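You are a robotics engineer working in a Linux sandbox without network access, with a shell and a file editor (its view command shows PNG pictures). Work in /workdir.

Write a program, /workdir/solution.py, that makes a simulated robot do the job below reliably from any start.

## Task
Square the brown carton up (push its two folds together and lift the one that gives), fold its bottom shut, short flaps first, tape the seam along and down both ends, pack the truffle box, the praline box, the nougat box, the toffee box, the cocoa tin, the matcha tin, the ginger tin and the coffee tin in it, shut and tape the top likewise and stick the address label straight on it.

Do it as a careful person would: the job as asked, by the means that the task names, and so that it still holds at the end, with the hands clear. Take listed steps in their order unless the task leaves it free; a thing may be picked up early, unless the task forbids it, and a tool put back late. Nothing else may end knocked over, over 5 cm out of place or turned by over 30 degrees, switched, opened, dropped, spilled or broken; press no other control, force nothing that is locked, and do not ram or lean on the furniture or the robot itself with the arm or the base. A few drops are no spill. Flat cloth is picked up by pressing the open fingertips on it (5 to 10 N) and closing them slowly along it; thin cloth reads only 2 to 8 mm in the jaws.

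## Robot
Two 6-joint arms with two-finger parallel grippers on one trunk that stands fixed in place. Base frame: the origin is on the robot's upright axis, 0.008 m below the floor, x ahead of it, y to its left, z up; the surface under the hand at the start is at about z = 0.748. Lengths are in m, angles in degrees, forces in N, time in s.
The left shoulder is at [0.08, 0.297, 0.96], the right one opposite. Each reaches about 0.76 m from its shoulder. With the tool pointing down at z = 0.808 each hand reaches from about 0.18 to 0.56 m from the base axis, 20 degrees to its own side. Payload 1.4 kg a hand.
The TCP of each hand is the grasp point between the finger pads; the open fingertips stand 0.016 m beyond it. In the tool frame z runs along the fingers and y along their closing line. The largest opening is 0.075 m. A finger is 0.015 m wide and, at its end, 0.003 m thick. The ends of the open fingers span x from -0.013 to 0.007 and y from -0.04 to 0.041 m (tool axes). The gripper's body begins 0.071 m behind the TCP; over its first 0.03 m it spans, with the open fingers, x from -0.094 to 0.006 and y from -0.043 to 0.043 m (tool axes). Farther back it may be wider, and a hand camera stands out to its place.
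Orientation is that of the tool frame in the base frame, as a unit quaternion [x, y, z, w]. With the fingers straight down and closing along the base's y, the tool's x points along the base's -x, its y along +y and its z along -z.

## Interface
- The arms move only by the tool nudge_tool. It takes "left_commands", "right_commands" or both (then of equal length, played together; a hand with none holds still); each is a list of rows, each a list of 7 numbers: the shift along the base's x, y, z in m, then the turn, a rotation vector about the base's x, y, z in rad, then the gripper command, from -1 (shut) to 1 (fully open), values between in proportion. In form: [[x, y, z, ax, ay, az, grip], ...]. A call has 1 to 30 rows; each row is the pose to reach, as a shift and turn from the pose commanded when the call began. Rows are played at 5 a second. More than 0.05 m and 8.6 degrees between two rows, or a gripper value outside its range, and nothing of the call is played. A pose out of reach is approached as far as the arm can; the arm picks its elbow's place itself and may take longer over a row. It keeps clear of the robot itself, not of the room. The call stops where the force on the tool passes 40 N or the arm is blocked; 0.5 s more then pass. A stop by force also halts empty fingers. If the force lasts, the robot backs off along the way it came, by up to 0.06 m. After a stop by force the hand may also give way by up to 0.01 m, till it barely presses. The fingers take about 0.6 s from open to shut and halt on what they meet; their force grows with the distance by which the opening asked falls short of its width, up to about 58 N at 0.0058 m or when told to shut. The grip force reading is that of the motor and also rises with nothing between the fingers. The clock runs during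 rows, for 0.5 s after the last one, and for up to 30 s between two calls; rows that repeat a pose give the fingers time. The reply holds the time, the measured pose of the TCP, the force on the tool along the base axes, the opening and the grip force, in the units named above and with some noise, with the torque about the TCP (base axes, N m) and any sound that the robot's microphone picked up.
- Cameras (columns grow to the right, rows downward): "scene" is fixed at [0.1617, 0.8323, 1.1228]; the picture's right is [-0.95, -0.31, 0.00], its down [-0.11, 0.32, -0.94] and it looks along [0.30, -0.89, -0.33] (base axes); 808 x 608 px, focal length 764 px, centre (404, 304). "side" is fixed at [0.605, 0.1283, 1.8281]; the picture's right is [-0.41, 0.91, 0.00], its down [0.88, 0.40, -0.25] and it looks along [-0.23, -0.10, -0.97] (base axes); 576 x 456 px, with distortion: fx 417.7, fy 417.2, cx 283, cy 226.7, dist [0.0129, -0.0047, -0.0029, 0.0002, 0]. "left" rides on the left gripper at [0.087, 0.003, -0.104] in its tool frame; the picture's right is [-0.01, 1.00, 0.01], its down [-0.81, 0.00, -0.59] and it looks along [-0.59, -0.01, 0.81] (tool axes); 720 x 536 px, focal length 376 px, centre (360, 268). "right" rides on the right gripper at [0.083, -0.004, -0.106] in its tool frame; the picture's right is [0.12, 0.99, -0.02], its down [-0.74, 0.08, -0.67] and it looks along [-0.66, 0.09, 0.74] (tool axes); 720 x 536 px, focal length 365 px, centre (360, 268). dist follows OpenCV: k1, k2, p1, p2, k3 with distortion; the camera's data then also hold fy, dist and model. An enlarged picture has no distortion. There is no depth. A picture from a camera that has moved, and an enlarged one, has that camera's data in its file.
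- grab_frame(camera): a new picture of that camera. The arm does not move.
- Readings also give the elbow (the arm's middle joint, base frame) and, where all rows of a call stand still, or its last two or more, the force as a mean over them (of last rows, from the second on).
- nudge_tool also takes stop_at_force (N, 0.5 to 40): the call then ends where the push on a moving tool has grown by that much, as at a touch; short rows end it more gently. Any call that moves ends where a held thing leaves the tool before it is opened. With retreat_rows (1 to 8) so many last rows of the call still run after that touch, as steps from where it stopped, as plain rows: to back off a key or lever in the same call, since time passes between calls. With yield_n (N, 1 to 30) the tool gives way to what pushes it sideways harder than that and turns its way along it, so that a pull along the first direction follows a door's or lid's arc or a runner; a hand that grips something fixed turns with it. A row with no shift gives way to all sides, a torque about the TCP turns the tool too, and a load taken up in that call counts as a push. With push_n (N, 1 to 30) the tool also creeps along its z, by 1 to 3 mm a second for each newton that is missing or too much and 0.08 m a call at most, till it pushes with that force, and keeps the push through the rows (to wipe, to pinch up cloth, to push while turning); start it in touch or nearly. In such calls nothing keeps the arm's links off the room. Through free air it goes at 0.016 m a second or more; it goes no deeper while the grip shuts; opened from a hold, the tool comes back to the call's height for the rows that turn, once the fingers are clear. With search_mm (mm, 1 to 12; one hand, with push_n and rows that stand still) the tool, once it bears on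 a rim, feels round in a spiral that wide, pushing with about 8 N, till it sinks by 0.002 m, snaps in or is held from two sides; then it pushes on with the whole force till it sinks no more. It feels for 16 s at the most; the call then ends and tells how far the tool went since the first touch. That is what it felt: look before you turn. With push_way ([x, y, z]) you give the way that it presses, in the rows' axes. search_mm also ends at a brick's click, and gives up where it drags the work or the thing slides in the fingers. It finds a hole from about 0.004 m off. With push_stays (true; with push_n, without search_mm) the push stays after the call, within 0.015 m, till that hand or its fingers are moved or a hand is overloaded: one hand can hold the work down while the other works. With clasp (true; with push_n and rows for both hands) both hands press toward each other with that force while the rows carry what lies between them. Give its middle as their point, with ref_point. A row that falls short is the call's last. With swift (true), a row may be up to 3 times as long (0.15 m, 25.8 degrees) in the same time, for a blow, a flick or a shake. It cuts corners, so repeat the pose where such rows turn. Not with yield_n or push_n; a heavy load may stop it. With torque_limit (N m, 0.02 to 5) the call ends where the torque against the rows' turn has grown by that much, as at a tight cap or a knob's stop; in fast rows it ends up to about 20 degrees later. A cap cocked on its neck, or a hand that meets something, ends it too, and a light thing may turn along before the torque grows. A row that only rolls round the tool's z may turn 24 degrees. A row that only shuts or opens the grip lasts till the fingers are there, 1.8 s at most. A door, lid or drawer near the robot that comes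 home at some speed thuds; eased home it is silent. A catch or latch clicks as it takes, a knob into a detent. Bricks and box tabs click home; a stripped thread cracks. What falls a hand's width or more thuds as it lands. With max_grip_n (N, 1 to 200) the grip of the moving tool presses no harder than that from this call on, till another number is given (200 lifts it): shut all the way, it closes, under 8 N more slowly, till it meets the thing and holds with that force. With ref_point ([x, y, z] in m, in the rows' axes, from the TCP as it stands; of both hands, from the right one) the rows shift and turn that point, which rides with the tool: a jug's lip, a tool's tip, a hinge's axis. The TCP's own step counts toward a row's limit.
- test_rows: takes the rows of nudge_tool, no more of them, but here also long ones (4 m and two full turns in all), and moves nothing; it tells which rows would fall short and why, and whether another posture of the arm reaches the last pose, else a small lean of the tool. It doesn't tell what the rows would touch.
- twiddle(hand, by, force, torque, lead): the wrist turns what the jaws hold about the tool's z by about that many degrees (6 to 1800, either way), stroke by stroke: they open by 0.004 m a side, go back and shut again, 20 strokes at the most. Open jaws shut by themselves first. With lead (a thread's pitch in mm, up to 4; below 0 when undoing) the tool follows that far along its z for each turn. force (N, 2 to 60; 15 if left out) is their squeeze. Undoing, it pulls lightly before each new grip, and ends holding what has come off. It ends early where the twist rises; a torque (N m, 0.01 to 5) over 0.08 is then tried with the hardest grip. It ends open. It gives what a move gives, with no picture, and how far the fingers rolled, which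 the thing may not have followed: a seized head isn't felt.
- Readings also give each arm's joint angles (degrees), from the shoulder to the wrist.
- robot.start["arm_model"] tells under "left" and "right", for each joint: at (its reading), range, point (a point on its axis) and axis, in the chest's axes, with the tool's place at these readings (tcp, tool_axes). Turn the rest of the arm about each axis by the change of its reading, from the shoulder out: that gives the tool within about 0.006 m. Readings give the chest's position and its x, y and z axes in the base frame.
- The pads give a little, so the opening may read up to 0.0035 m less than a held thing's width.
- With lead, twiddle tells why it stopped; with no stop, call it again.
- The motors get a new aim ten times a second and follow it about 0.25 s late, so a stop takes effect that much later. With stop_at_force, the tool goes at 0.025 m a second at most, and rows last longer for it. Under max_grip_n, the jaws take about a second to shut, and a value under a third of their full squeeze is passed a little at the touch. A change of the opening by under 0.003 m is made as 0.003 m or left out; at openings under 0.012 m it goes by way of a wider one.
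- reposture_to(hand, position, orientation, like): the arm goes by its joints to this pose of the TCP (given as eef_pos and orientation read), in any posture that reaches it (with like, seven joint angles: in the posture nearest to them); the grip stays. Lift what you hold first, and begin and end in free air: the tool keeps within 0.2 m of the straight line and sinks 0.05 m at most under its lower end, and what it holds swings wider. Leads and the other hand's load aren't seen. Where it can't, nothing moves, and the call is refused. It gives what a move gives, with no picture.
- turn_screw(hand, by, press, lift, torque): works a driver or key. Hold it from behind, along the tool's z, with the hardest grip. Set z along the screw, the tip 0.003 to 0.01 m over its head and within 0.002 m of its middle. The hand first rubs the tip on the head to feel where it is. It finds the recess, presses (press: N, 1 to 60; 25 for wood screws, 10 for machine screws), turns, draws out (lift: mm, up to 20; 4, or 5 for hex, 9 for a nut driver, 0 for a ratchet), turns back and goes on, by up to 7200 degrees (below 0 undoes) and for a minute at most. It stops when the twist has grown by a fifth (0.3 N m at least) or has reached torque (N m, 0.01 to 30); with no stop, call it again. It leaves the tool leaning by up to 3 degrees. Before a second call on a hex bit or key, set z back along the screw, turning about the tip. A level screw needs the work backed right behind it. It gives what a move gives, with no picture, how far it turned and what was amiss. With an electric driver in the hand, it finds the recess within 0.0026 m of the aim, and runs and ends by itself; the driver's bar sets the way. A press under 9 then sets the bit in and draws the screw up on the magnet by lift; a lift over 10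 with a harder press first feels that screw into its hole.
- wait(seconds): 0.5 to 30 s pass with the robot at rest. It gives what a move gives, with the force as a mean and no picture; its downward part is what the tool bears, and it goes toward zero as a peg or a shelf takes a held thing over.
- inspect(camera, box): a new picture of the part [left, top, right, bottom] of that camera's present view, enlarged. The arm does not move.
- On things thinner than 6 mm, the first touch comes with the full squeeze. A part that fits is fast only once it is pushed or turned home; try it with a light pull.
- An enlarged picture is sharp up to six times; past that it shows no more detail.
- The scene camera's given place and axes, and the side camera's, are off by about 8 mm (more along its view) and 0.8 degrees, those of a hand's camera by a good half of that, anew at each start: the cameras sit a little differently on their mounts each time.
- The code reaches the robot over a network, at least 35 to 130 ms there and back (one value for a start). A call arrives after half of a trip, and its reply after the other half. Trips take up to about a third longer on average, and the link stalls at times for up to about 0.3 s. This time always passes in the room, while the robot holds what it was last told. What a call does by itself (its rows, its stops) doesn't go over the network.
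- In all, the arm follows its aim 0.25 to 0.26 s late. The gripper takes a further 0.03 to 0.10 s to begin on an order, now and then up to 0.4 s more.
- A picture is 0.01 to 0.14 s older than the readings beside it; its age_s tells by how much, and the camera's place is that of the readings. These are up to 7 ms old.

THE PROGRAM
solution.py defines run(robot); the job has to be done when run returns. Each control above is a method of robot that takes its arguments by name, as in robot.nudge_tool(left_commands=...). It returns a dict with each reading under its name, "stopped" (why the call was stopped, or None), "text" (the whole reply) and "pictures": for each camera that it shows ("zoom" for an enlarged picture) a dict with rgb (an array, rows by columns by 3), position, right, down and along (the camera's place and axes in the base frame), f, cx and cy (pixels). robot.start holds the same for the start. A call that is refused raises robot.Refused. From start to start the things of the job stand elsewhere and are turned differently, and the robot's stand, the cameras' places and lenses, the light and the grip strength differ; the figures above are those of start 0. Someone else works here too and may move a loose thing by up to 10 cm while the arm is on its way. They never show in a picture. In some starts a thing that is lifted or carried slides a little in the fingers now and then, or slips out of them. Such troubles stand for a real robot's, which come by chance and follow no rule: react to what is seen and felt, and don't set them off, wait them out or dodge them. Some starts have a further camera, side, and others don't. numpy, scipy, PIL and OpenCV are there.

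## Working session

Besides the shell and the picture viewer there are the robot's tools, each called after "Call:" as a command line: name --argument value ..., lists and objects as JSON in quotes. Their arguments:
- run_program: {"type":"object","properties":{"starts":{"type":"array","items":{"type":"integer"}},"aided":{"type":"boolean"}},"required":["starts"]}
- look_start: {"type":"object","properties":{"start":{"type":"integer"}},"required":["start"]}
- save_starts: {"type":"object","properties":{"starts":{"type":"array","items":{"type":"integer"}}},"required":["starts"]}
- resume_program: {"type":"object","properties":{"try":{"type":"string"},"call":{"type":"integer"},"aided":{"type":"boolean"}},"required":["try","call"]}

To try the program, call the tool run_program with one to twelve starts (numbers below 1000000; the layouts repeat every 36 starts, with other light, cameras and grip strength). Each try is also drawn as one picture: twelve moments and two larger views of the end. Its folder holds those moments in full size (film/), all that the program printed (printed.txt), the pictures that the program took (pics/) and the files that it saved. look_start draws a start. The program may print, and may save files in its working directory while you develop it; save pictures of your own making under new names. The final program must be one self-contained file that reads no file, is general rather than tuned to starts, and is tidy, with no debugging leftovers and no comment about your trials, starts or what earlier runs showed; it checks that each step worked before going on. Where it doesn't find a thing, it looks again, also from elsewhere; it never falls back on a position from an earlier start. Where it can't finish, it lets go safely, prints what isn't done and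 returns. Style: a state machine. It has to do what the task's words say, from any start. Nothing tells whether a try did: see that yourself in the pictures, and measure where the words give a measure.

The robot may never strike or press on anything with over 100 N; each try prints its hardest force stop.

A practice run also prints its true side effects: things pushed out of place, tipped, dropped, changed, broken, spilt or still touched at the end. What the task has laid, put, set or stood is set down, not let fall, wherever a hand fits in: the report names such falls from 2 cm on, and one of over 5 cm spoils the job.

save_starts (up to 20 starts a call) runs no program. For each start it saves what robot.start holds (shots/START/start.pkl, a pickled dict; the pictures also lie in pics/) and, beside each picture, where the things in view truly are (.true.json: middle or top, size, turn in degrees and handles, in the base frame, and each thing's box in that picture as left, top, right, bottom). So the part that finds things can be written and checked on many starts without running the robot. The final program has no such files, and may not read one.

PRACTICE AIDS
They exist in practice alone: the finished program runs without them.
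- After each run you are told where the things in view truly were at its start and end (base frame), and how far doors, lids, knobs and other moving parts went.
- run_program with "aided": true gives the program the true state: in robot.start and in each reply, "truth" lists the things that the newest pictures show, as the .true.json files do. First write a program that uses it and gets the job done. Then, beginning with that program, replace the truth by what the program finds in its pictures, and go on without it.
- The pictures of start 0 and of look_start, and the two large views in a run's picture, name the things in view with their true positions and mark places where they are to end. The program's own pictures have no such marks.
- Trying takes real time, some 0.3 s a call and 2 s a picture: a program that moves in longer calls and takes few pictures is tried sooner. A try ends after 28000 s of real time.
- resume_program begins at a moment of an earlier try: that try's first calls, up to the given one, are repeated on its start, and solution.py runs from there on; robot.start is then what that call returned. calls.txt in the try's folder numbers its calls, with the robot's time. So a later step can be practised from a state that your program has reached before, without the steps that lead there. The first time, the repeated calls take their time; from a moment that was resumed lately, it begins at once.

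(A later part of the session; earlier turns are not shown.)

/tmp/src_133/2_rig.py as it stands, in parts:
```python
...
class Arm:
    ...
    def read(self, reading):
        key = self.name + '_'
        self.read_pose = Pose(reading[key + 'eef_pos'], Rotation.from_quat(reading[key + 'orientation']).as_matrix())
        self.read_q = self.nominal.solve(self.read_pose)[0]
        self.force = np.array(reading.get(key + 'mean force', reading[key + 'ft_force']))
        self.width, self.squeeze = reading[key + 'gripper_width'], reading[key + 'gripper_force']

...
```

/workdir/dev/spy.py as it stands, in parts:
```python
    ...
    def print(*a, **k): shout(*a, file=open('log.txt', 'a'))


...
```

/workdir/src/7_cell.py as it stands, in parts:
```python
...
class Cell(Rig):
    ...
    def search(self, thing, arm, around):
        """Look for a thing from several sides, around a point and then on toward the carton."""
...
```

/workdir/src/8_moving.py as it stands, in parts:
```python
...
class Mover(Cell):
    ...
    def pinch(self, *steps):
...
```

```bash
cd /workdir; cat src/5_carton.py; sed -n '/def fit_carton/,/def move/p' src/7_cell.py; grep -n "^#1[456][0-9]" runs/135_start636/trace.txt | cut -c1-200 | sed -n 8,30p
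```

```text
# ---------------------------------------------------------------- the carton

LONG, SHORT, WALL, FLAP, BOARD, SLOT = .23, .16, .101, .08, .0035, .0043
ENDS, SIDES = ('right', 'left'), ('front', 'back')


class Carton:
    """The carton. Its frame lies amid the hinges of the open end, z out of that end, x toward the right wall."""

    def __init__(self, pose=Pose(), corner=90, closed=False, folds=None):
        self.pose, self.corner, self.closed = pose, corner, closed
        self.folds = dict.fromkeys(ENDS + SIDES, 0) | (folds or {})
        self.depth = WALL + (BOARD if closed else FLAP)

    def changed(self, pose=None, corner=None, **folds):
        return Carton(pose or self.pose, corner or self.corner, self.closed, self.folds | folds)

    def placed(self, foot, yaw, lying=False):
        """On the table with the middle of its walls over a point: open end up, or lying on its front wall."""
        if not lying:
            return self.changed(flat(foot + Z * self.depth, yaw))
        R = rot(Z, yaw) @ rot(X, 90)
        return self.changed(Pose(foot + Z * (BOARD + SHORT / 2 * sin(self.corner)) + R[:, 2] * WALL / 2, R))

    def facing(self, yaw):
        """The same standing carton, with its walls named so that its frame is turned about this far."""
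        if abs(wrap(self.pose.yaw - yaw)) < 90:
            return self
        return self.changed(self.pose @ flat((0, 0, 0), 180), **dict(zip(ENDS[::-1] + SIDES[::-1], self.folds.values())))

    @property
    def lying(self):
        return self.pose.R[2, 2] < .7

    @property
    def collapsed(self):
        return self.corner < 6

    @property
    def middle(self):
        return self.pose @ vec(0, 0, -WALL / 2)

    @property
    def foot(self):
        return vec(*self.middle[:2], self.points()[:, 2].min())

    def points(self):
        """Points all over the room that it takes."""
        u, v, w = np.mgrid[-.5:.5:8j, -.5:.5:6j, -self.depth:FLAP * cos(min(self.folds.values())):8j].reshape(3, -1)
        return self.pose @ np.column_stack([u * (LONG + 2 * BOARD) + v * SHORT * cos(self.corner),
                                            v * (SHORT * sin(self.corner) + 2 * BOARD), w])

    def hinge(self, side):
        """Frame on the middle of a flap's hinge, x out of the wall, and half the hinge's length."""
        across, sign = heading(self.corner), 1 if side in ('right', 'back') else -1
        if side in SIDES:
            return self.pose @ flat(sign * across * SHORT / 2, sign * 90), LONG / 2
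        return self.pose @ flat(vec(sign * LONG / 2, 0, -BOARD), self.corner - sign * 90), SHORT / 2

    def flap(self, side, fold):
        """Frame on the middle of the hinge: z toward the flap's free edge, x out of its outer face."""
        return self.hinge(side)[0] @ Pose(R=rot(Y, -fold))

    def blocks(self, without=()):
        blocks = []
        for side, fold in self.folds.items():
            hinge, half = self.hinge(side)
            blocks.append(Block(hinge @ Pose((BOARD / 2, 0, -self.depth / 2)), (BOARD / 2, half, self.depth / 2)))
            if side not in without:
                blocks.append(Block(self.flap(side, fold) @ Pose((BOARD / 2, 0, FLAP / 2)), (BOARD / 2, half, FLAP / 2)))
        return blocks

    def halo(self):
        """The room that it may take if it has been pushed a little."""
        base = flat(self.foot, self.pose.yaw)
        return Block(base, np.abs(base.inv() @ self.points()).max(0) + (.025, .025, 0))

    def solids(self):
        solids = []
        for side, fold in self.folds.items():
            hinge, half = self.hinge(side)
            height, sheet = WALL - 2 * BOARD * (side in ENDS), oblong(0, BOARD, SLOT - half, half - SLOT)
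            far = hinge @ Pose((0, 0, -height), rot(X, 180) @ rot(Y, -90 * self.closed))
            solids += [Solid(hinge, oblong(0, BOARD, -half, half), -height, 0, BROWN),
                       Solid(hinge @ Pose(R=rot(Y, -fold)), sheet, 0, FLAP, BROWN, fold < 75),
                       Solid(far, sheet, 0, FLAP, BROWN, not self.closed)]
        return solids
    def fit_carton(self, views, guess, handicap=0.):
        """How well the pictures bear out a carton near a guess (over 1 where they do), that carton and the cameras' places."""
        def carton(x):
            return guess.changed(None, x[4], **dict(zip(guess.folds, x[5:]))).placed(x[:3], x[3], guess.lying)

        fit = Fit(lambda x: carton(x).solids(), [*guess.middle[:2], self.table.z, guess.pose.yaw, guess.corner, *guess.folds.values()],
                  [.02, .02, .002, 8, .01 if guess.closed else 12, 6, 6, 6, 6], views, (36, 24, 16, 10, 6, 4, 3))
        return fit.overlap(BROWN, self.table) + .4 * fit.share - handicap, carton(fit.x), fit.cameras

    def seek_carton(self, views, carton):
        """Guesses of such a carton anywhere on the table, standing or lying."""
        rigid, guesses = carton.closed or min(carton.folds.values()) > 45, []
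        for lying, corner in ((False, 90), (True, 90))[:1 + carton.closed] if rigid else ((False, 80), (True, 75), (True, 35), (True, 3)):
            model = carton.changed(None, corner).placed(vec(0, 0, 0), 0, lying)
            high = model.points().max(0)
            brown, outline = votes(views, BROWN, self.table.z + high[2] * .6), oblong(-1, 1, -1, 1) * high[:2]
            probes, allowed = [(brown, filled(outline * .85), 1), (brown, border(outline * 1.2), -.5)], self.in_sight(views, high[2] * .6)
            for yaws in np.arange(-180, 0, 6).reshape(5 if corner > 45 else 3, -1):
                place, yaw, _ = seek(probes, yaws, allowed)
                guesses.append(model.placed(place + Z * self.table.z, carton.pose.yaw + wrap(yaw - carton.pose.yaw, 180), lying))
        return guesses

    def best_carton(self, views, guesses):
        """The best fit from these guesses. While none is good, the carton is tried turned, and sought elsewhere."""
        def best(cartons, *fits, handicap=0.):
            return max([*fits, *(self.fit_carton(views, carton, handicap) for carton in cartons)], key=lambda fit: fit[0])

        def turned(carton):
            return [carton.placed(carton.foot, carton.pose.yaw + turn, carton.lying) for turn in (0, -25, 25, -50, 50)]

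        def elsewhere():
            return [carton for kind in {guess.closed: guess for guess in guesses[::-1]}.values() for carton in self.seek_carton(views, kind)]

        fit = best(guesses)
        for more in (lambda: turned(guesses[0]), elsewhere, lambda: turned(fit[1])):
            if fit[0] < 1.13:
                fit = best(more(), fit)
        for side in fit[1].folds:
            low, high = np.percentile([guess.folds[side] for guess in guesses], (0, 100))
            if high - low > 10:
                fit = best([fit[1].changed(**{side: fold}) for fold in np.arange(low, min(high - 5, 65), 14)], fit, handicap=.04)
        return fit

    def see_carton(self, *others):
        """Look at the carton from both sides and measure it, beginning at the thought state and at other likely ones.

        A poorer fit will do where it agrees with the one before, from other pictures.
        """
        carton, arms = self.carton, [arm for arm in self.arms if not arm.held]
        for outward, *enough in ((-5, 1.04, 1.04), (20, 1, .95), (5, .97, .88)):
            target, halos, goals = carton.points().mean(0), [guess.halo() for guess in (carton, *others)], {}
            blocks = self.blocks() + halos[:1] + [Block(Pose((.5, np.clip(target[1], -.08, .08), 1)), (.5, .03, .5))]
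            for arm in arms:
                Q, usual = self.viewpoints(arm, target, (.36, .42), blocks), arm.solve(raised(arm, arm.side * outward, 20, .3, 1.1))[0]
                goals[arm] = arm.chain.pose(Q[np.linalg.norm((Q - usual) * (2, 1, 1, 1, 1, .5), axis=1).argmin()])
            self.travel(goals, self.blocks(), Arm.FULL, shunned=halos)
            *_, scene = views = [self.look(arm) for arm in arms] + [self.look()]
            scene.doubt = scene.doubt * (1 + len(arms))
            before, (quality, carton, cameras) = carton, self.best_carton(views, list(dict.fromkeys((self.carton, carton, *others))))
            if quality > enough[bool(np.abs(carton.points() - before.points()).max() < .01)]:
                self.carton, self.views, self.scene_error = carton, views, scene.given.inv() @ cameras[scene]
                scene.pose = cameras[scene]
                return carton
        raise Trouble('the carton is not to be made out')

    def confirm_carton(self, hand=None, within=.016):
        """With the hands where they are, make sure that the carton has stayed in its place. Returns it as one of them sees it.

        A difference that comes again after a new measurement lies with the cameras, so more is allowed then.
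        """
        views = {arm: self.look(arm) for arm in (*self.arms, None) if not arm or arm.held is not self.gun}
        quality, carton, cameras = self.fit_carton(list(views.values()), self.carton)
        if quality < .95 - .07 * self.doubts or np.abs(carton.points() - self.carton.points())[:, :2].max() > within + .006 * self.doubts:
            self.doubts += 1
            raise Trouble('the carton has shifted')
        self.doubts, carton = 0, carton.changed(views[hand].pose @ cameras[views[hand]].inv() @ carton.pose)
        return carton.placed(vec(*carton.foot[:2], self.table.z), carton.pose.yaw, carton.lying)

    def move(self, arm, pose, opening=None, swept=None):
105:#154 281s carry_toward.pinch r(362,-213,144) e(2,2,6) F(-1,0,2) w45 | T(447,-104,68) y-75 t0 c60 f0/0/-0/0?
106:#155 282s pinch.settle r(360,-215,138) e(0,-1,0) F(0,-1,0) w45 | T(447,-105,67) y-76 t0 c60 f0/0/0/1?
107:#156 285s pinch.nip r(360,-215,159) e(1,-1,1) F(1,1,-2) w3 | T(452,-101,77) y-74 t4 c60 f0/0/0/-8?
108:#157 290s stand.carry_toward r(551,-151,258) e(13,-3,35) F(-0,-2,8) w3 | T(466,-78,133) y-49 t83 c60 f-2/0/0/4?
109:#158 292s carry_toward.settle r(553,-151,252) e(15,-4,29) F(2,-3,12) w3 | T(466,-80,131) y-48 t87 c60 f-4/0/0/5?
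110:#159 293s carry_toward.unpinch r(549,-157,253) e(10,-10,30) F(3,-2,16) w35 | T(458,-88,131) y-48 t83 c60 f-5/0/0/7?
111:#160 295s unpinch.back_off r(518,-143,257) e(-8,-8,-21) F(-2,-4,3) w35 | T(440,-75,137) y-46 t68 c60 f-2/0/0/5?
112:#161 300s see_carton.travel l(369,80,304) e(-3,2,-2) F(-1,1,-1) w75 r(347,-238,296) e(1,-0,-1) F(2,1,2) w75 | T(384,-196,47) y-56 t0 c60 f0/0/0/0?
113:#165 309s see_carton.travel l(417,23,216) e(-4,1,0) F(-3,0,-2) w75 r(295,-254,231) e(-0,-0,1) F(-3,0,-1) w75 | T(384,-196,47) y-56 t0 c60 f1/0/0/0?
114:#169 315s open_up.travel l(286,-24,30) e(1,-0,3) F(0,1,1) w0 r(520,-341,101) e(-1,1,-1) F(-3,1,1) w0 | T(384,-196,47) y-56 t0 c34 f1/0/0/0
```

```bash
cd /workdir; ls -d runs/121_*; d=$(for x in runs/121_start*; do s=${x##*start}; [ $((s%36)) = 24 ] && echo $x; done); echo $d; grep -v "bare 0\|slip (\|held thing left\| off (" $d/log.txt | cut -c1-150 | sed -n '1,30p'; echo ...; grep -v "bare 0\|slip (\|held thing left\| off (" $d/log.txt | cut -c1-150 | tail -25; for x in runs/*_start*; do s=${x##*start}; s=${s%%_*}; [ $((s%36)) = 24 ] && echo $x $(wc -l < $x/calls.txt) $(tail -2 $x/log.txt 2>/dev/null| cut -c1-100|tr '\n' ' '); done; sed -n 96,113p runs/135_start636/trace.txt | cut -c1-220; sed -n 149,162p runs/135_start636/calls.txt | cut -c1-200; ls runs/135_start636/film runs/135_start636
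```

```text
runs/121_start370
runs/121_start375
runs/121_start378
runs/121_start379
runs/121_start384
runs/121_start385
runs/121_start386
runs/121_start387
runs/121_start389
runs/121_start391
runs/121_start393
runs/121_start395
runs/121_start384
gauge (2,-10,4) -0.9
= survey -> prepare #43 49s cpu18
  places ['(415,-130)-46', '(400,-40)-120', '(475,-130)-44']
= prepare -> prepare #74 131s cpu23
  places ['(415,-130)-46', '(400,-40)-120', '(475,-130)-44']
= prepare -> square #74 131s cpu24
  #78 see 1.24 (441,-164,8) y-76 LY c2 f3/-1/2/-4 | T(444,-162,6) y-76 t0 c2 f-0/0/0/0?
= square -> square #97 176s cpu25
  #101 see 1.17 (430,-112,74) y-75 LY c61 f1/2/3/-1 | T(430,-112,74) y-76 t0 c61 f0/0/0/0
= square -> stand #101 182s cpu26
  #119 see 1.17 (407,-152,132) y-46 UP c66 f-1/4/3/2 | T(413,-153,131) y-46 t90 c66 f-1/0/0/2?
= stand -> stand #119 216s cpu28
  #137 see 1.23 (413,-132,132) y-46 UP c94 f2/1/1/-1 | T(417,-131,131) y-46 t90 c94 f0/0/-1/0
= stand -> stand #137 247s cpu30
= stand -> fold #137 247s cpu30
  #159 see 1.18 (430,-163,132) y-40 UP c88 f65/2/2/0 | T(435,-160,131) y-40 t90 c88 f64/-0/-1/0
= fold -> fold #159 282s cpu33
  #180 see 1.20 (416,-137,131) y-40 UP c88 f64/65/0/-0 | T(417,-138,131) y-40 t90 c88 f64/64/-1/0?
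= fold -> fold #180 308s cpu36
  #196 see 1.15 (410,-144,132) y-38 UP c87 f93/65/2/0 | T(416,-140,131) y-38 t90 c88 f103/64/-1/0
= fold -> fold #196 333s cpu37
  #213 see 1.16 (409,-144,132) y-39 UP c88 f93/93/4/-1 | T(415,-139,131) y-39 t90 c88 f103/94/-1/0
= fold -> fold #213 357s cpu38
  #231 see 1.17 (405,-158,131) y-42 UP c88 f93/93/45/-3 | T(411,-152,131) y-43 t90 c88 f94/90/45/-2
= fold -> fold #231 382s cpu40
  #252 see 1.23 (428,-152,131) y-44 UP c88 f93/93/45/48 | T(430,-153,131) y-44 t90 c88 f94/90/45/47?
= fold -> fold #252 410s cpu42
= fold -> tape #252 410s cpu42
  !! 301 cut_tape.press_roller None ['heard: snap']
= tape -> check_tape #313 524s cpu45
...
= fold -> fold #743 1236s cpu82
  #758 see 1.14 (477,-127,53) y-44 UP c90 f93/65/-1/-1 | T(474,-127,52) y-44 t90 c88 f93/70/-1/-1?
= fold -> fold #758 1255s cpu83
  #773 see 1.15 (475,-129,54) y-46 UP c90 f93/78/-1/0 | T(472,-127,52) y-45 t90 c88 f91/78/-1/-1?
= fold -> fold #773 1276s cpu84
  #799 see 1.17 (472,-132,53) y-46 UP c90 f93/78/43/-1 | T(469,-130,52) y-45 t90 c88 f91/84/42/-1?
= fold -> fold #799 1318s cpu89
fold: the fingertips miss the back flap
= fold -> draw_back #805 1328s cpu90
= draw_back -> take_stock #808 1334s cpu90
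  #812 see 1.17 (471,-131,53) y-46 UP c90 f93/78/43/1 | T(469,-130,52) y-45 t90 c88 f91/84/42/0?
= take_stock -> fold #812 1338s cpu90
fold: the fingertips miss the back flap
= fold -> draw_back #818 1347s cpu91
= draw_back -> take_stock #821 1352s cpu91
  #825 see 1.16 (471,-131,53) y-46 UP c90 f93/78/43/1 | T(469,-130,52) y-45 t90 c88 f91/84/42/1?
= take_stock -> fold #825 1356s cpu91
fold: the fingertips miss the back flap
= fold -> draw_back #831 1365s cpu92
= draw_back -> take_stock #834 1370s cpu92
  #838 see 1.16 (471,-131,53) y-46 UP c90 f93/78/43/1 | T(469,-130,52) y-45 t90 c88 f91/84/42/1?
= take_stock -> fold #838 1374s cpu92
fold: the fingertips miss the back flap
= fold -> draw_back #844 1383s cpu93
Not done: folding its top, taping its top, sticking the label on, putting the tape gun back.
runs/114_start24 733 = clear_hands -> None #733 1277s cpu92 Not done: packing the goods, folding its top, taping its top, sticking the label on.
runs/121_start384 844 = fold -> draw_back #844 1383s cpu93 Not done: folding its top, taping its top, sticking the label on, putting the tape gun back.
runs/135_start636 368 = stand -> draw_back #368 724s cpu97 Not done: squaring the carton, folding its bottom, taping its bottom, packing the goods, folding its
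#138 243s square.open_up l(396,24,-4) e(2,-10,1) F(-4,21,3) w0 r(486,-335,13) e(-4,10,-2) F(3,-17,1) w0 | T(440,-153,15) y-76 t0 c8 f-0/0/0/0
#139 246s square.open_up l(396,28,-6) e(2,-8,-0) F(0,5,3) w0 r(480,-304,100) e(1,-1,1) F(1,-6,2) w0 | T(435,-134,58) y-75 t0 c43 f0/0/0/0
#141 258s square.open_up l(392,36,40) e(-0,-3,-3) F(-1,2,-1) w0 r(439,-140,97) e(-2,13,8) F(1,-1,1) w0 | T(433,-128,70) y-76 t13 c125 f0/0/0/0
#142 260s square.open_up r(448,-185,138) e(-4,11,3) F(-5,1,-0) w0 | T(433,-128,70) y-76 t13 c101 f0/0/0/0
#143 264s open_up.back_off r(477,-290,136) e(0,3,1) F(-8,2,-1) w0 | T(430,-118,88) y-76 t13 c61 f0/0/0/0
#144 266s open_up.back_off l(388,62,55) e(2,-2,-4) F(2,0,-2) w0 r(444,-291,183) e(3,2,-2) F(5,0,1) w0 | T(425,-102,72) y-75 t0 c60 f0/0/0/0
#145 271s see_carton.travel l(389,72,249) e(-2,1,-4) F(-0,1,-2) w75 r(337,-279,292) e(1,0,0) F(1,-0,0) w75 | T(425,-102,72) y-75 t0 c60 f0/0/0/0
#149 277s pinch.travel r(311,-194,157) e(-2,-1,-1) F(-0,3,-1) w45 l(276,456,246) e(1,1,-0) F(1,1,0) w75 | T(425,-102,72) y-75 t0 c60 f0/0/-0/0
#150 278s pinch.settle r(314,-191,158) e(1,2,-0) F(-1,1,-1) w45 | T(425,-102,72) y-75 t0 c60 f0/0/-0/0
#154 281s carry_toward.pinch r(362,-213,144) e(2,2,6) F(-1,0,2) w45 | T(447,-104,68) y-75 t0 c60 f0/0/-0/0?
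#155 282s pinch.settle r(360,-215,138) e(0,-1,0) F(0,-1,0) w45 | T(447,-105,67) y-76 t0 c60 f0/0/0/1?
#156 285s pinch.nip r(360,-215,159) e(1,-1,1) F(1,1,-2) w3 | T(452,-101,77) y-74 t4 c60 f0/0/0/-8?
#157 290s stand.carry_toward r(551,-151,258) e(13,-3,35) F(-0,-2,8) w3 | T(466,-78,133) y-49 t83 c60 f-2/0/0/4?
#158 292s carry_toward.settle r(553,-151,252) e(15,-4,29) F(2,-3,12) w3 | T(466,-80,131) y-48 t87 c60 f-4/0/0/5?
#159 293s carry_toward.unpinch r(549,-157,253) e(10,-10,30) F(3,-2,16) w35 | T(458,-88,131) y-48 t83 c60 f-5/0/0/7?
#160 295s unpinch.back_off r(518,-143,257) e(-8,-8,-21) F(-2,-4,3) w35 | T(440,-75,137) y-46 t68 c60 f-2/0/0/5?
#161 300s see_carton.travel l(369,80,304) e(-3,2,-2) F(-1,1,-1) w75 r(347,-238,296) e(1,-0,-1) F(2,1,2) w75 | T(384,-196,47) y-56 t0 c60 f0/0/0/0?
#165 309s see_carton.travel l(417,23,216) e(-4,1,0) F(-3,0,-2) w75 r(295,-254,231) e(-0,-0,1) F(-3,0,-1) w75 | T(384,-196,47) y-56 t0 c60 f1/0/0/0?
149 276.9 s nudge_tool
150 277.9 s nudge_tool
151 278.1 s grab_frame
152 278.3 s grab_frame
153 278.4 s grab_frame
154 280.6 s nudge_tool
155 281.7 s nudge_tool
156 284.9 s nudge_tool
157 290.4 s nudge_tool
158 291.6 s nudge_tool
159 293.4 s nudge_tool
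160 295.2 s nudge_tool
161 300.4 s nudge_tool
162 300.6 s grab_frame
runs/135_start636:
calls.txt
film
film.png
fits.pkl
index.txt
log.txt
pics
printed.txt
s106.pkl
s123.pkl
s144.pkl
s148.pkl
s164.pkl
s179.pkl
s182.pkl
s196.pkl
s212.pkl
s215.pkl
s229.pkl
s245.pkl
s248.pkl
s262.pkl
s266.pkl
s269.pkl
s283.pkl
s286.pkl
s300.pkl
s303.pkl
s317.pkl
s320.pkl
s334.pkl
s337.pkl
s351.pkl
s354.pkl
s368.pkl
s44.pkl
s91.pkl
solution.py
trace.txt
truths.pkl
v

runs/135_start636/film:
00_0s.png
01_79s.png
02_121s.png
03_190s.png
04_271s.png
05_335s.png
06_423s.png
07_461s.png
08_526s.png
09_605s.png
10_663s.png
11_724s.png
```

```bash
cd /workdir; cat dev/u.py | head -120; grep -n "def pinch_plan" -A22 src/6_plans.py; grep -n "def sliding_plan" -A26 src/6_plans.py; grep -n "def nip" -A16 src/*.py; grep -n "def between" -A12 src/*.py
```

```text
import os; os.environ['OPENBLAS_NUM_THREADS']='1'
import glob, pickle, time, json, sys
from PIL import Image
for f in sorted(glob.glob('/workdir/src/[0-9]*.py')): exec(compile(open(f).read(), f, 'exec'))
np.set_printoptions(precision=3, suppress=True, linewidth=170)
SURVEYED=[1,2,4,7,9,10,11,13,14,15,16,17]
def start_of(n): return pickle.load(open(f'/workdir/shots/{n}/start.pkl','rb'))
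def arms_of(n):
    s=start_of(n); return [Arm(h,s['arm_model'][h],s) for h in ('left','right')]
def survey_views(n, arms, names=None, run='059'):
    d=f'/workdir/runs/{run}_start{n}/'; out=[]
    for c in pickle.load(open(d+'log.pkl','rb')):
        if c['cam']=='side' or not c['name'] or (names and c['name'] not in names): continue
        for a,r in zip(arms,c['arms']): a.read_pose,a.read_q,a.width=Pose(r['p'],r['R']),r['q'],r['w']
        v=View(dict(c,rgb=np.array(Image.open(d+c['name']+'.png').convert('RGB'))),arms,{a.name:a for a in arms}.get(c['cam'])); v.name=c['name']; out.append(v)
    return out
def truth_of(n): return pickle.load(open(f'/workdir/runs/059_start{n}/truth.pkl','rb'))
def grid(ims, cols, path='/tmp/g.png'):
    h=max(i.shape[0] for i in ims); w=max(i.shape[1] for i in ims)
    ims=[np.pad(i,((0,h-i.shape[0]),(0,w-i.shape[1]),(0,0))) for i in ims]; ims+=[ims[0]*0]*(-len(ims)%cols)
    cv2.imwrite(path,np.vstack([np.hstack(ims[i:i+cols]) for i in range(0,len(ims),cols)]))
def drawn(found, w=400, crop=False):
    m,off,pl=found; v=m.view; im=v.rgb[:,:,::-1]; o=np.zeros(2)
    if crop:
        c=(m.pixels.max(0)+m.pixels.min(0))/2; r=max((m.pixels.max(0)-m.pixels.min(0))*(.5,.67))+15; o=c-(r,r*.75)
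        im=cv2.getRectSubPix(np.ascontiguousarray(im),(int(2*r),int(1.5*r)),tuple(map(float,c))); o=c-(np.array(im.shape[1::-1])-1)/2
    s=w/im.shape[1]; im=cv2.resize(im,None,fx=s,fy=s,interpolation=cv2.INTER_AREA if s<1 else cv2.INTER_CUBIC)
    for p,f,t in zip((m.pixels-o+.5)*s-.5,off,pl):
        cv2.circle(im,tuple(np.round(p*8).astype(int).tolist()),9,(0,255,0) if t>.4 and abs(f)<1.5 else (0,0,255) if t>.4 else (255,0,0),-1,cv2.LINE_AA,3)
    cv2.putText(im,getattr(v,'name',''),(3,14),0,.5,(0,255,255),1); return im
def show(fits, cols=3, w=500, crop=False):
    grid([drawn(f,w,crop) for fit in (fits if isinstance(fits,list) else [fits]) for f in fit.found],cols)
def calibrated(n):
    x=pickle.load(open('/workdir/dev/cal.pkl','rb'))[n]; arms=arms_of(n)
    arms[0].calibrate(x[4:19]); arms[1].calibrate(x[19:34]); V=survey_views(n,arms)
    for v in V:
        if not v.arm: v.pose=v.given@twist(x[34:])
    T=truth_of(n); t=T['brown carton']; G=flat(x[:3],x[3])@flat(vec(*t['centre'])-Z*BOARD/2,t['yaw']).inv()
    return arms,V,x,{k:flat(G@t['centre'],t['yaw']) for k,t in T.items() if 'yaw' in t and 'centre' in t}
exec(compile(open('/workdir/dev/spy.py').read(),'/workdir/dev/spy.py','exec'))
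def state(run,n=None):
    d='/workdir/runs/%s_start%s/'%tuple(run.split('_')); n=n or int(open(d+'index.txt').read().split('\n')[-2].split()[0]); return load(d+'s%d.pkl'%n)
def view(run,name):
    d,T=load('/workdir/runs/%s_start%s/v/%s.pkl'%(*run.split('_'),name)); v=View.__new__(View); v.__dict__.update(d); v.rgb=cv2.imdecode(d['rgb'],1); v.truth=T; return v
def why(arm,pose,blocks,opening=.045,hand=None):
    q,m=arm.solve(pose); S=Space(arm.chain,hand_balls(opening) if hand is None else hand,blocks); c,r=arm.chain.balls(q,S.hand); r=r+S.slack
    g=sorted(((b.distance(c[0,3:])-r[3:]).min(),i,int((b.distance(c[0,3:])-r[3:]).argmin())+3-len(arm.chain.link)) for i,b in enumerate(S.blocks))[:2]
    return 'm%.0f q%s '%(m,np.degrees(q).round().astype(int))+' '.join('gap%.0f blk%s ball%d'%(a*1e3,mm(S.blocks[i].pose.p),k) for a,i,k in g)
def unfolded(v,c,px=2000):
    """picture of left wall, top and right wall laid flat"""
    s,y=np.meshgrid(np.arange(-.225,.225,1/px),np.arange(.085,-.085,-1/px)); h=LONG/2+BOARD
    P=c.pose@np.column_stack([np.clip(s,-h,h).ravel(),y.ravel(),(BOARD-np.maximum(np.abs(s)-h,0)).ravel()])
    uv=v.project(P)[0] if isinstance(v.project(P),tuple) else v.project(P)
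    im=cv2.remap(v.rgb[:,:,::-1],uv[:,:2].reshape(*s.shape,2).astype(np.float32),None,cv2.INTER_LINEAR)
    for k in (-h-.05,-h,h,h+.05): cv2.line(im,(int((k+.225)*px),0),(int((k+.225)*px),25),(255,255,0),1); cv2.line(im,(int((k+.225)*px),im.shape[0]),(int((k+.225)*px),im.shape[0]-25),(255,255,0),1)
    return im
def truths(run):
    f=open('/workdir/runs/%s_start%s/truths.pkl'%tuple(run.split('_')),'rb'); out={}
    while True:
        try: n,t,a=pickle.load(f); out[n]=(t,a)
        except EOFError: return out
def inside(run, calls, n0=None):
    job=state(run,n0); T=truths(run); last={}
    for n in calls:
        if n not in T: continue
        t,a=T[n]; job.truth=t; m,yaw,*_=job.true_carton(); C=flat((*m[:2],job.table.z),yaw).inv()
        p=C@job.left.chain.pose(a[0][0]); s='%d tip%s z%s'%(n,mm(p@TIP),np.round(p.R[:2,2]*57).astype(int))
        for g in job.goods:
            k=t.get(g.name); q=C@(job.G@vec(*k['centre']))
            if abs(q[0])<.12 and abs(q[1])<.09:
                d=' %s%s y%.0f t%.0f'%(g.name[:4],mm(q),wrap(k.get('yaw',0)-yaw,90),k.get('tilt',0))
                if d!=last.get(g.name): s+=d; last[g.name]=d
        print(s)
def labels(run, a, b):
    job=state(run); T=truths(run); last=None
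    for n in range(a,b):
        if n not in T: continue
        job.truth=t=T[n][0]; m,yaw,*_=job.true_carton(); k=t['address label']
        s='%s y%.0f t%.0f z%s'%(mm(flat((*m[:2],job.table.z),yaw).inv()@(job.G@vec(*k['centre']))),wrap(k['yaw']+90-yaw,180),k['tilt'],mm(vec(*k['foot_top_z'])+job.G.p[2]-job.table.z))
        if s!=last: print(n,s); last=s
def stows(run):
    import re
    job=state(run); T=truths(run); L=open('/workdir/runs/%s_start%s/trace.txt'%tuple(run.split('_'))).read().split('\n')
    N=[(int(l.split()[0][1:]),l.split()[2]) for l in L if l]
    def at(n):
        job.truth=T[n][0]; m,yaw,*_=job.true_carton(); return flat((*m[:2],job.table.z),yaw)
    for i,(n,w) in enumerate(N):
        if w=='stow.lower' and not N[i-1][1].endswith(('lower','lower.settle')):
            e=next((k for k,v in N[i:] if v.endswith(('release','recover'))),n); a=N[i-1][0]; C0,C1=at(a),at(e)
            tip=lambda k,C: C.inv()@job.left.chain.pose(T[k][1][0][0])
            p=tip(e,C1)
            print(n,'top',mm((tip(a,C0)@TIP)[:2]),'down',mm(tip(n,C0)@TIP),'end',mm(p@TIP),'z',np.round(p.R[:2,2]*57).astype(int),'cam%+d'%np.sign(p.R[0,0]),'pushed',mm((C0.inv()@C1.p)[:2]),'%.0f'%(C1.yaw-C0.yaw),'age',a-min(T[a][0][k]['n'] for k in ('brown carton','brown carton back wall')))
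def fits_of(run):
    class U(pickle.Unpickler):
        def persistent_load(s,k): return globals()[k]
    f=open('/workdir/runs/%s_start%s/fits.pkl'%tuple(run.split('_')),'rb'); out=[]
    while True:
        try: out.append(U(f).load())
        except EOFError: return out
def cfit(views,guess,z):
    def carton(x): return guess.changed(None, x[4], **dict(zip(guess.folds, x[5:]))).placed(x[:3], x[3], guess.lying)
    fit = Fit(lambda x: carton(x).solids(), [*guess.middle[:2], z, guess.pose.yaw, guess.corner, *guess.folds.values()],[.02, .02, .002, 8, .01 if guess.closed else 12, 6, 6, 6, 6], views, (36, 24, 16, 10, 6, 4, 3))
    return fit
def jumps(run):
    job=state(run); T=truths(run); last={}
    W={int(l.split()[0][1:]):l.split()[2] for l in open('/workdir/runs/%s_start%s/trace.txt'%tuple(run.split('_')))}
    for n in sorted(T):
        t,a=T[n]
        for k,v in t.items():
            if not k.endswith(('box','tin','gun','label')) or v['n']!=n: continue
            c=job.G@vec(*v['centre']); H=[arm.chain.pose(x[0]) for arm,x in zip(job.arms,a)]; i=int(norm(H[1].p-c)<norm(H[0].p-c)); d=norm(H[i].p-c)
            up=v['foot_top_z'][0]+job.G.p[2]-job.table.z>.02; rel=H[i].inv()@c
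            if k in last:
                n0,c0,d0,up0,rel0=last[k]
                if not up and not up0 and norm(c-c0)>.012: print(run,n0,n,W.get(n),k,'moved',mm(c-c0),'hand at %.0f->%.0f'%(d0*1e3,d*1e3))
                if up and up0 and max(d,d0)<(.09 if 'gun' in k else .025) and norm(rel-rel0)>.005 and 'label' not in k: print(run,n0,n,W.get(n),k,'slid',mm(rel-rel0))
            last[k]=(n,c,d,up,rel)
def bends(run,side):
    T=truths(run); job=state(run); L=[l.split() for l in open('/workdir/runs/%s_start%s/trace.txt'%tuple(run.split('_')))]
    seq=[]
172:def pinch_plan(side, corner, leads):
173-    """In the carton's frame: the jaws come over a flap's free edge, then hold it, bent outward by each of the leads."""
174-    carton = Carton(corner=corner)
175-    hinge, half = carton.hinge(side)
176-
177-    def way(turn, slant, off, share):
178-        poses = [hinge @ Pose((BOARD / 2, off, .057), rot(Y, lead * share) @ rot(X, slant) @ frame(-Z, turn * Y)) for lead in leads]
179-        return [Aim(pose) for pose in [poses[0].back(.05 / cos(slant) ** .5), *poses]]
180-
181-    ways = ((abs(slant) / 400 + abs(off) * 3 + abs(share - 1) / 5, way(turn, slant, off, share)) for turn, slant, off, share in product(
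182-        (1, -1), range(-60, 61, 12), np.linspace(-.4, .4, 5) * half, (.5, 1, 1.4) if any(leads) else (1,)))
183-    return Plan(ways, .04, carton.blocks([side]) + [Block(hinge @ Pose((BOARD / 2, 0, .03)), (0, half, .03))])
184-
185-
186-@cache
187-def edge_plan(side, start=0):
188-    """In the carton's frame: the fingertips lie across a flap's free edge and press it down along its arc."""
189-    carton = Carton(folds=dict.fromkeys(ENDS, 95 * (side in SIDES)) | {'front': 45 * (side == 'back')})
190-    hinge, half = carton.hinge(side)
191-    force, lowest = (9, -.045) if side in ENDS else (13, .003)
192-    arc = [(rot(Y, -a) @ vec(BOARD * min(.5 + a / 60, 1), 0, FLAP) + X * .008 * ((a - start) / (52 - start)) ** 2,
193-            np.interp(a, (25, 52), (force, 4))) for a in [start] + [a for a in (6, 13, 22, 32, 42, 52) if a > start + 4]]
194-    points = [(arc[0][0] + Z * .014, 0), *arc, *((vec(-.056, 0, z), 4) for z in np.linspace(.03, lowest, 5 if side in ENDS else 3))]
134:def sliding_plan(side, across, corner, lying, closed, *folds):
135-    """The frame lies on the table under the carton's middle.
136-
137-    The shut fingertips bear on one end of a lying carton, from the table. The open jaws come astride a corner of a standing one.
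138-    """
139-    carton = Carton(Pose(), corner, closed, dict(zip(ENDS + SIDES, folds))).placed(vec(0, 0, 0), 0, lying)
140-    if lying:
141-        opening, inward, point = 0, X * side, vec(-side * (LONG / 2 + BOARD) - cos(corner) * SHORT / 2, 0, .001)
142-        force = inward * 7 - Z * (2.5 if side > 0 else .5)
143-    else:
144-        opening, inward, point = .04, unit(vec(side, -across, 0)), vec(-side * (LONG / 2 + BOARD), across * (SHORT / 2 + BOARD), 0)
145-        force, point = unit(point) * (-10 if closed else -6), point + Z * (carton.depth - .03)
146-
147-    def way(turn, tilt, lean):
148-        beside = np.cross(Z, inward)
149-        R = rot(inward, tilt) @ rot(beside, -lean) @ frame(-Z, turn * (beside if lying else inward))
150-        aim = touch(point + inward * opening / 2 * cos(tilt), R, -Z if lying else inward)
151-        near = aim.exerting(force * Z)
152-        return [aim + (Z * .023 - inward * (.025 + opening / 4)), near + inward * -.015, near + inward * .004] + [aim.exerting(force)] * 5
153-
154-    tilts = range(-30, 31, 10) if lying else range(-50, 51, 10)
155-    return Plan(((abs(tilt) / (40 if lying else 160) + lean / 200, way(turn, tilt, lean))
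156-                 for turn, tilt, lean in product((1, -1), tilts, range(25, 66, 10))), opening, carton.blocks())
157-
158-
159-@cache
160-def pressing_plan(side, middle):
src/2_rig.py:207:    def nip(self, arm, bent):
src/2_rig.py-208-        """Close the jaws by degrees on a sheet that lies aslant between them, and go along as they bend it."""
src/2_rig.py-209-        closing = ((0, .028), (0, .02), (0, .016), (.2, .016), (.4, .012), (.6, .012), (.75, .008), (.9, .004), *[(1, 0)] * 4)
src/2_rig.py-210-        self.play({arm: [arm.aim.toward(bent, share).exerting(opening=opening) for share, opening in closing]}, max_grip_n=200)
src/2_rig.py-211-
src/2_rig.py-212-    def settle(self, *arms, tolerance=.0015, tries=4):
src/2_rig.py-213-        """Make up for friction and load until the tools are where they are aimed."""
src/2_rig.py-214-        for attempt in range(tries):
src/2_rig.py-215-            late = [arm for arm in arms if norm(arm.lag()) > tolerance + attempt * .0008]
src/2_rig.py-216-            if not late:
src/2_rig.py-217-                return
src/2_rig.py-218-            for arm in late:
src/2_rig.py-219-                arm.correct()
src/2_rig.py-220-            self.play({arm: [arm.aim] * 2 for arm in late})
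src/2_rig.py-221-
src/2_rig.py-222-    def back_off(self, shifts, speed=.08):
src/2_rig.py-223-        """Take the force off and shift the hands, toward their bases as far as their reach needs."""
src/8_moving.py:18:def between(a, b, share, lift=0.):
src/8_moving.py-19-    """The carton part of the way from one rest to another, with its lowest edge so high over the table."""
src/8_moving.py-20-    yaw, roll = a.pose.yaw + wrap(b.pose.yaw - a.pose.yaw) * share, 90 * (a.lying + (int(b.lying) - a.lying) * share)
src/8_moving.py-21-    carton = a.changed(tip_at(a.middle + (b.middle - a.middle) * share, rot(Z, yaw) @ rot(X, roll), vec(0, 0, -WALL / 2)))
src/8_moving.py-22-    return a.changed(carton.pose + Z * (a.foot[2] + lift - carton.foot[2]))
src/8_moving.py-23-
src/8_moving.py-24-
src/8_moving.py-25-class Mover(Cell):
src/8_moving.py-26-    """Takes, carries and puts down the goods, the gun and the carton."""
src/8_moving.py-27-
src/8_moving.py-28-    def __init__(self, robot):
src/8_moving.py-29-        super().__init__(robot)
src/8_moving.py-30-        self.gun_home, self.gun_taken, self.gun_turned, self.roller = None, None, False, None
```

```bash
cd /workdir; python3 - <<'E'
import glob,re
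for d in sorted(glob.glob('runs/1[23][0-9]_start*/trace.txt')):
    L=open(d).read().split('\n')
    for i,l in enumerate(L):
        if ' pinch.nip ' in l:
            j=max(k for k in range(i) if 'carry_toward.pinch' in L[k]); T=lambda l:[int(x) for x in re.search(r'T\((-?\d+),(-?\d+),(-?\d+)',l).groups()]
            a,b=T(L[j-1]),T(L[j]); s=int(re.search(r'start(\d+)',d).group(1))
            print(d[5:8],s,s%36,'push',b[0]-a[0],b[1]-a[1],re.search(r'[lr]\(.*? e\(.*?\)',L[i+1]).group(0),re.search(r'c\d+',L[i+1].split('|')[1]).group(0),[re.search(r' t\d+',x.split('|')[1]).group(0) for x in L[i+1:i+6] if '|' in x])
E
for d in runs/134_start625 runs/133_start621 runs/134_start633 runs/135_start{707,671,743,23,637}; do echo $d $(tail -1 $d/calls.txt); done
```

```text
121 370 10 push 0 0 r(366,-182,231) e(6,9,4) c86 [' t93', ' t93', ' t90', ' t90', ' t90']
121 370 10 push 0 0 r(491,20,157) e(-1,1,7) c88 [' t89', ' t90', ' t90', ' t90', ' t90']
121 375 15 push 0 0 l(545,-84,238) e(-1,3,9) c64 [' t90', ' t90', ' t90', ' t90', ' t90']
121 375 15 push 0 0 r(535,20,158) e(-2,0,8) c88 [' t90', ' t90', ' t90', ' t90', ' t90']
121 378 18 push 0 0 r(368,-157,232) e(8,7,7) c64 [' t92', ' t92', ' t90', ' t90', ' t90']
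121 378 18 push 0 0 r(340,78,156) e(4,2,9) c88 [' t91', ' t91', ' t90', ' t90', ' t90']
121 379 19 push 0 0 r(356,-168,232) e(6,6,6) c72 [' t90', ' t91', ' t90', ' t90', ' t90']
121 379 19 push 0 0 r(343,77,146) e(7,1,-1) c88 [' t91', ' t91', ' t90', ' t90', ' t90']
121 384 24 push 18 -5 r(531,-150,251) e(1,-4,27) c61 [' t93', ' t96', ' t93', ' t90', ' t90']
121 384 24 push 0 0 r(491,-54,151) e(6,1,4) c88 [' t90', ' t90', ' t90', ' t90', ' t90']
121 385 25 push 0 0 r(380,-180,230) e(2,4,4) c67 [' t91', ' t92', ' t90', ' t90', ' t90']
121 385 25 push 0 0 r(370,101,157) e(6,2,9) c88 [' t91', ' t91', ' t90', ' t90', ' t90']
121 386 26 push 0 0 l(480,-84,236) e(-0,1,10) c74 [' t88', ' t90', ' t90', ' t90', ' t90']
121 386 26 push 0 0 r(478,2,156) e(-2,2,6) c88 [' t90', ' t90', ' t90', ' t90', ' t90']
121 387 27 push 0 0 r(376,-168,233) e(10,9,6) c74 [' t92', ' t93', ' t90', ' t90', ' t90']
121 387 27 push 0 0 r(491,21,156) e(-0,1,6) c88 [' t90', ' t90', ' t90', ' t90', ' t90']
121 389 29 push 0 0 r(550,-154,230) e(2,4,3) c67 [' t90', ' t90', ' t90', ' t90', ' t90']
121 389 29 push 0 0 r(552,20,157) e(0,1,6) c88 [' t90', ' t90', ' t90', ' t90', ' t90']
121 391 31 push 0 0 r(531,-138,224) e(4,4,1) c63 [' t90', ' t90', ' t90', ' t84', ' t90']
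121 391 31 push 0 0 r(490,18,154) e(-2,-1,4) c88 [' t90', ' t90', ' t90', ' t90', ' t90']
121 393 33 push 0 0 l(511,-103,238) e(1,-4,8) c76 [' t90', ' t90', ' t90', ' t90', ' t90']
121 393 33 push 0 0 r(481,-1,157) e(1,-0,6) c88 [' t90', ' t90', ' t90', ' t90', ' t90']
121 395 35 push 0 0 l(513,-111,236) e(-3,0,6) c66 [' t90', ' t90', ' t90', ' t90', ' t90']
121 395 35 push 0 0 r(508,18,161) e(1,-1,10) c88 [' t90', ' t90', ' t90', ' t90', ' t90']
123 396 0 push 0 0 r(361,-170,235) e(9,9,9) c63 [' t92', ' t93', ' t90', ' t90', ' t90']
123 396 0 push 0 0 r(345,77,149) e(9,1,3) c88 [' t90', ' t92', ' t90', ' t90', ' t90']
123 397 1 push 0 0 l(532,-125,233) e(0,2,4) c64 [' t90', ' t90', ' t90', ' t90', ' t90']
123 397 1 push 0 0 r(361,82,154) e(9,3,6) c88 [' t88', ' t88', ' t90', ' t90', ' t90']
123 398 2 push 0 0 r(505,-157,232) e(-1,4,5) c63 [' t91', ' t91', ' t90', ' t90', ' t90']
123 398 2 push 0 0 r(511,3,155) e(1,4,5) c88 [' t90', ' t90', ' t90', ' t90', ' t90']
123 399 3 push 0 0 r(383,-179,235) e(11,7,9) c80 [' t93', ' t95', ' t90', ' t90', ' t90']
123 399 3 push 0 0 l(430,-11,154) e(1,-6,5) c88 [' t90', ' t90', ' t90', ' t90', ' t90']
123 400 4 push 0 0 r(381,-175,235) e(12,6,8) c76 [' t93', ' t95', ' t90', ' t90', ' t90']
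123 400 4 push 0 0 r(478,-3,159) e(-2,-2,9) c88 [' t90', ' t90', ' t90', ' t90', ' t90']
123 401 5 push 0 0 r(360,-165,233) e(11,9,7) c71 [' t92', ' t94', ' t90', ' t90', ' t90']
123 401 5 push 0 0 r(345,71,149) e(9,-5,3) c88 [' t90', ' t91', ' t90', ' t90', ' t90']
123 402 6 push 0 0 r(370,-160,234) e(9,6,7) c66 [' t93', ' t94', ' t90', ' t90', ' t90']
123 402 6 push 0 0 r(370,119,151) e(10,-0,4) c88 [' t91', ' t91', ' t90', ' t90', ' t90']
123 403 7 push 0 0 r(368,-176,230) e(2,1,4) c74 [' t90', ' t91', ' t90', ' t90', ' t90']
123 403 7 push 0 0 r(343,75,153) e(8,-1,7) c88 [' t90', ' t91', ' t90', ' t90', ' t90']
123 405 9 push 0 0 l(496,-105,239) e(0,-5,9) c74 [' t90', ' t90', ' t90', ' t90', ' t90']
123 405 9 push 0 0 r(341,66,153) e(8,0,6) c88 [' t89', ' t88', ' t90', ' t90', ' t90']
123 407 11 push 0 0 l(546,-119,240) e(-0,-2,7) c66 [' t90', ' t90', ' t90', ' t90', ' t90']
123 407 11 push 0 0 r(494,-4,154) e(0,-2,6) c88 [' t91', ' t90', ' t90', ' t90', ' t90']
123 408 12 push 0 0 l(503,-110,237) e(1,-11,5) c64 [' t0', ' t0', ' t0', ' t0', ' t0']
123 408 12 push 0 0 r(468,-20,156) e(-1,1,6) c88 [' t90', ' t90', ' t90', ' t90', ' t90']
132 418 22 push 0 0 r(370,-159,234) e(8,7,8) c65 [' t92', ' t93', ' t90', ' t90', ' t90']
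132 418 22 push 0 0 r(488,19,158) e(-3,-1,8) c88 [' t90', ' t90', ' t90', ' t90', ' t90']
132 432 0 push 0 0 r(361,-172,233) e(8,8,7) c75 [' t91', ' t91', ' t90', ' t90', ' t90']
132 432 0 push 0 0 r(344,76,150) e(8,-0,4) c88 [' t91', ' t92', ' t90', ' t90', ' t90']
132 441 9 push 0 0 l(497,-105,234) e(-1,-2,5) c72 [' t90', ' t90', ' t90', ' t90', ' t90']
132 441 9 push 0 0 r(325,49,154) e(4,3,7) c88 [' t89', ' t89', ' t90', ' t90', ' t90']
132 59 23 push 0 0 l(510,-108,234) e(-3,-4,6) c72 [' t90', ' t90', ' t90', ' t90', ' t90']
132 59 23 push 0 0 l(394,-65,150) e(4,-4,1) c88 [' t91', ' t90', ' t90', ' t90', ' t90']
135 23 23 push 0 0 l(506,-102,233) e(-3,-6,3) c78 [' t90', ' t90', ' t90', ' t90', ' t90']
135 23 23 push 0 0 l(406,-143,165) e(3,-4,8) c88 [' t90', ' t90', ' t90', ' t90', ' t90']
135 59 23 push 0 0 l(513,-109,230) e(1,-6,2) c73 [' t90', ' t90', ' t90', ' t90', ' t90']
135 59 23 push 0 0 l(396,-66,148) e(6,-4,-1) c88 [' t90', ' t90', ' t90', ' t90', ' t90']
135 635 23 push 0 0 r(369,-165,237) e(12,10,12) c73 [' t94', ' t95', ' t92', ' t90', ' t90']
135 635 23 push 0 0 l(392,-88,155) e(2,-12,7) c88 [' t90', ' t90', ' t90', ' t90', ' t90']
135 636 24 push 22 -2 r(551,-151,258) e(13,-3,35) c60 [' t83', ' t87', ' t83', ' t68', ' t0']
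135 637 25 push 0 0 l(511,-98,236) e(-1,4,6) c72 [' t90', ' t90', ' t90', ' t90', ' t90']
135 637 25 push 0 0 r(496,-2,155) e(2,1,6) c88 [' t90', ' t90', ' t90', ' t90', ' t90']
135 671 23 push 0 0 l(508,-104,236) e(-5,-0,6) c72 [' t90', ' t90', ' t90', ' t90', ' t90']
135 671 23 push 0 0 l(393,-64,151) e(2,-5,3) c88 [' t90', ' t90', ' t90', ' t90', ' t90']
135 707 23 push 0 0 r(372,-179,233) e(4,1,6) c75 [' t90', ' t90', ' t90', ' t90', ' t90']
135 707 23 push 0 0 l(393,-51,156) e(3,-5,7) c88 [' t90', ' t90', ' t90', ' t90', ' t90']
135 743 23 push 0 0 l(498,-92,236) e(1,-5,6) c71 [' t90', ' t90', ' t90', ' t90', ' t90']
135 743 23 push 0 0 l(390,-48,155) e(0,-2,4) c88 [' t90', ' t90', ' t90', ' t90', ' t90']
runs/134_start625 1366 2403.2 s nudge_tool
runs/133_start621 1287 2259.0 s nudge_tool
runs/134_start633 1229 2153.8 s nudge_tool
runs/135_start707 1502 2643.0 s nudge_tool
runs/135_start671 1225 2114.2 s nudge_tool
runs/135_start743 1562 2938.3 s grab_frame
runs/135_start23 1989 3660.6 s grab_frame
runs/135_start637 1007 1681.0 s nudge_tool
```

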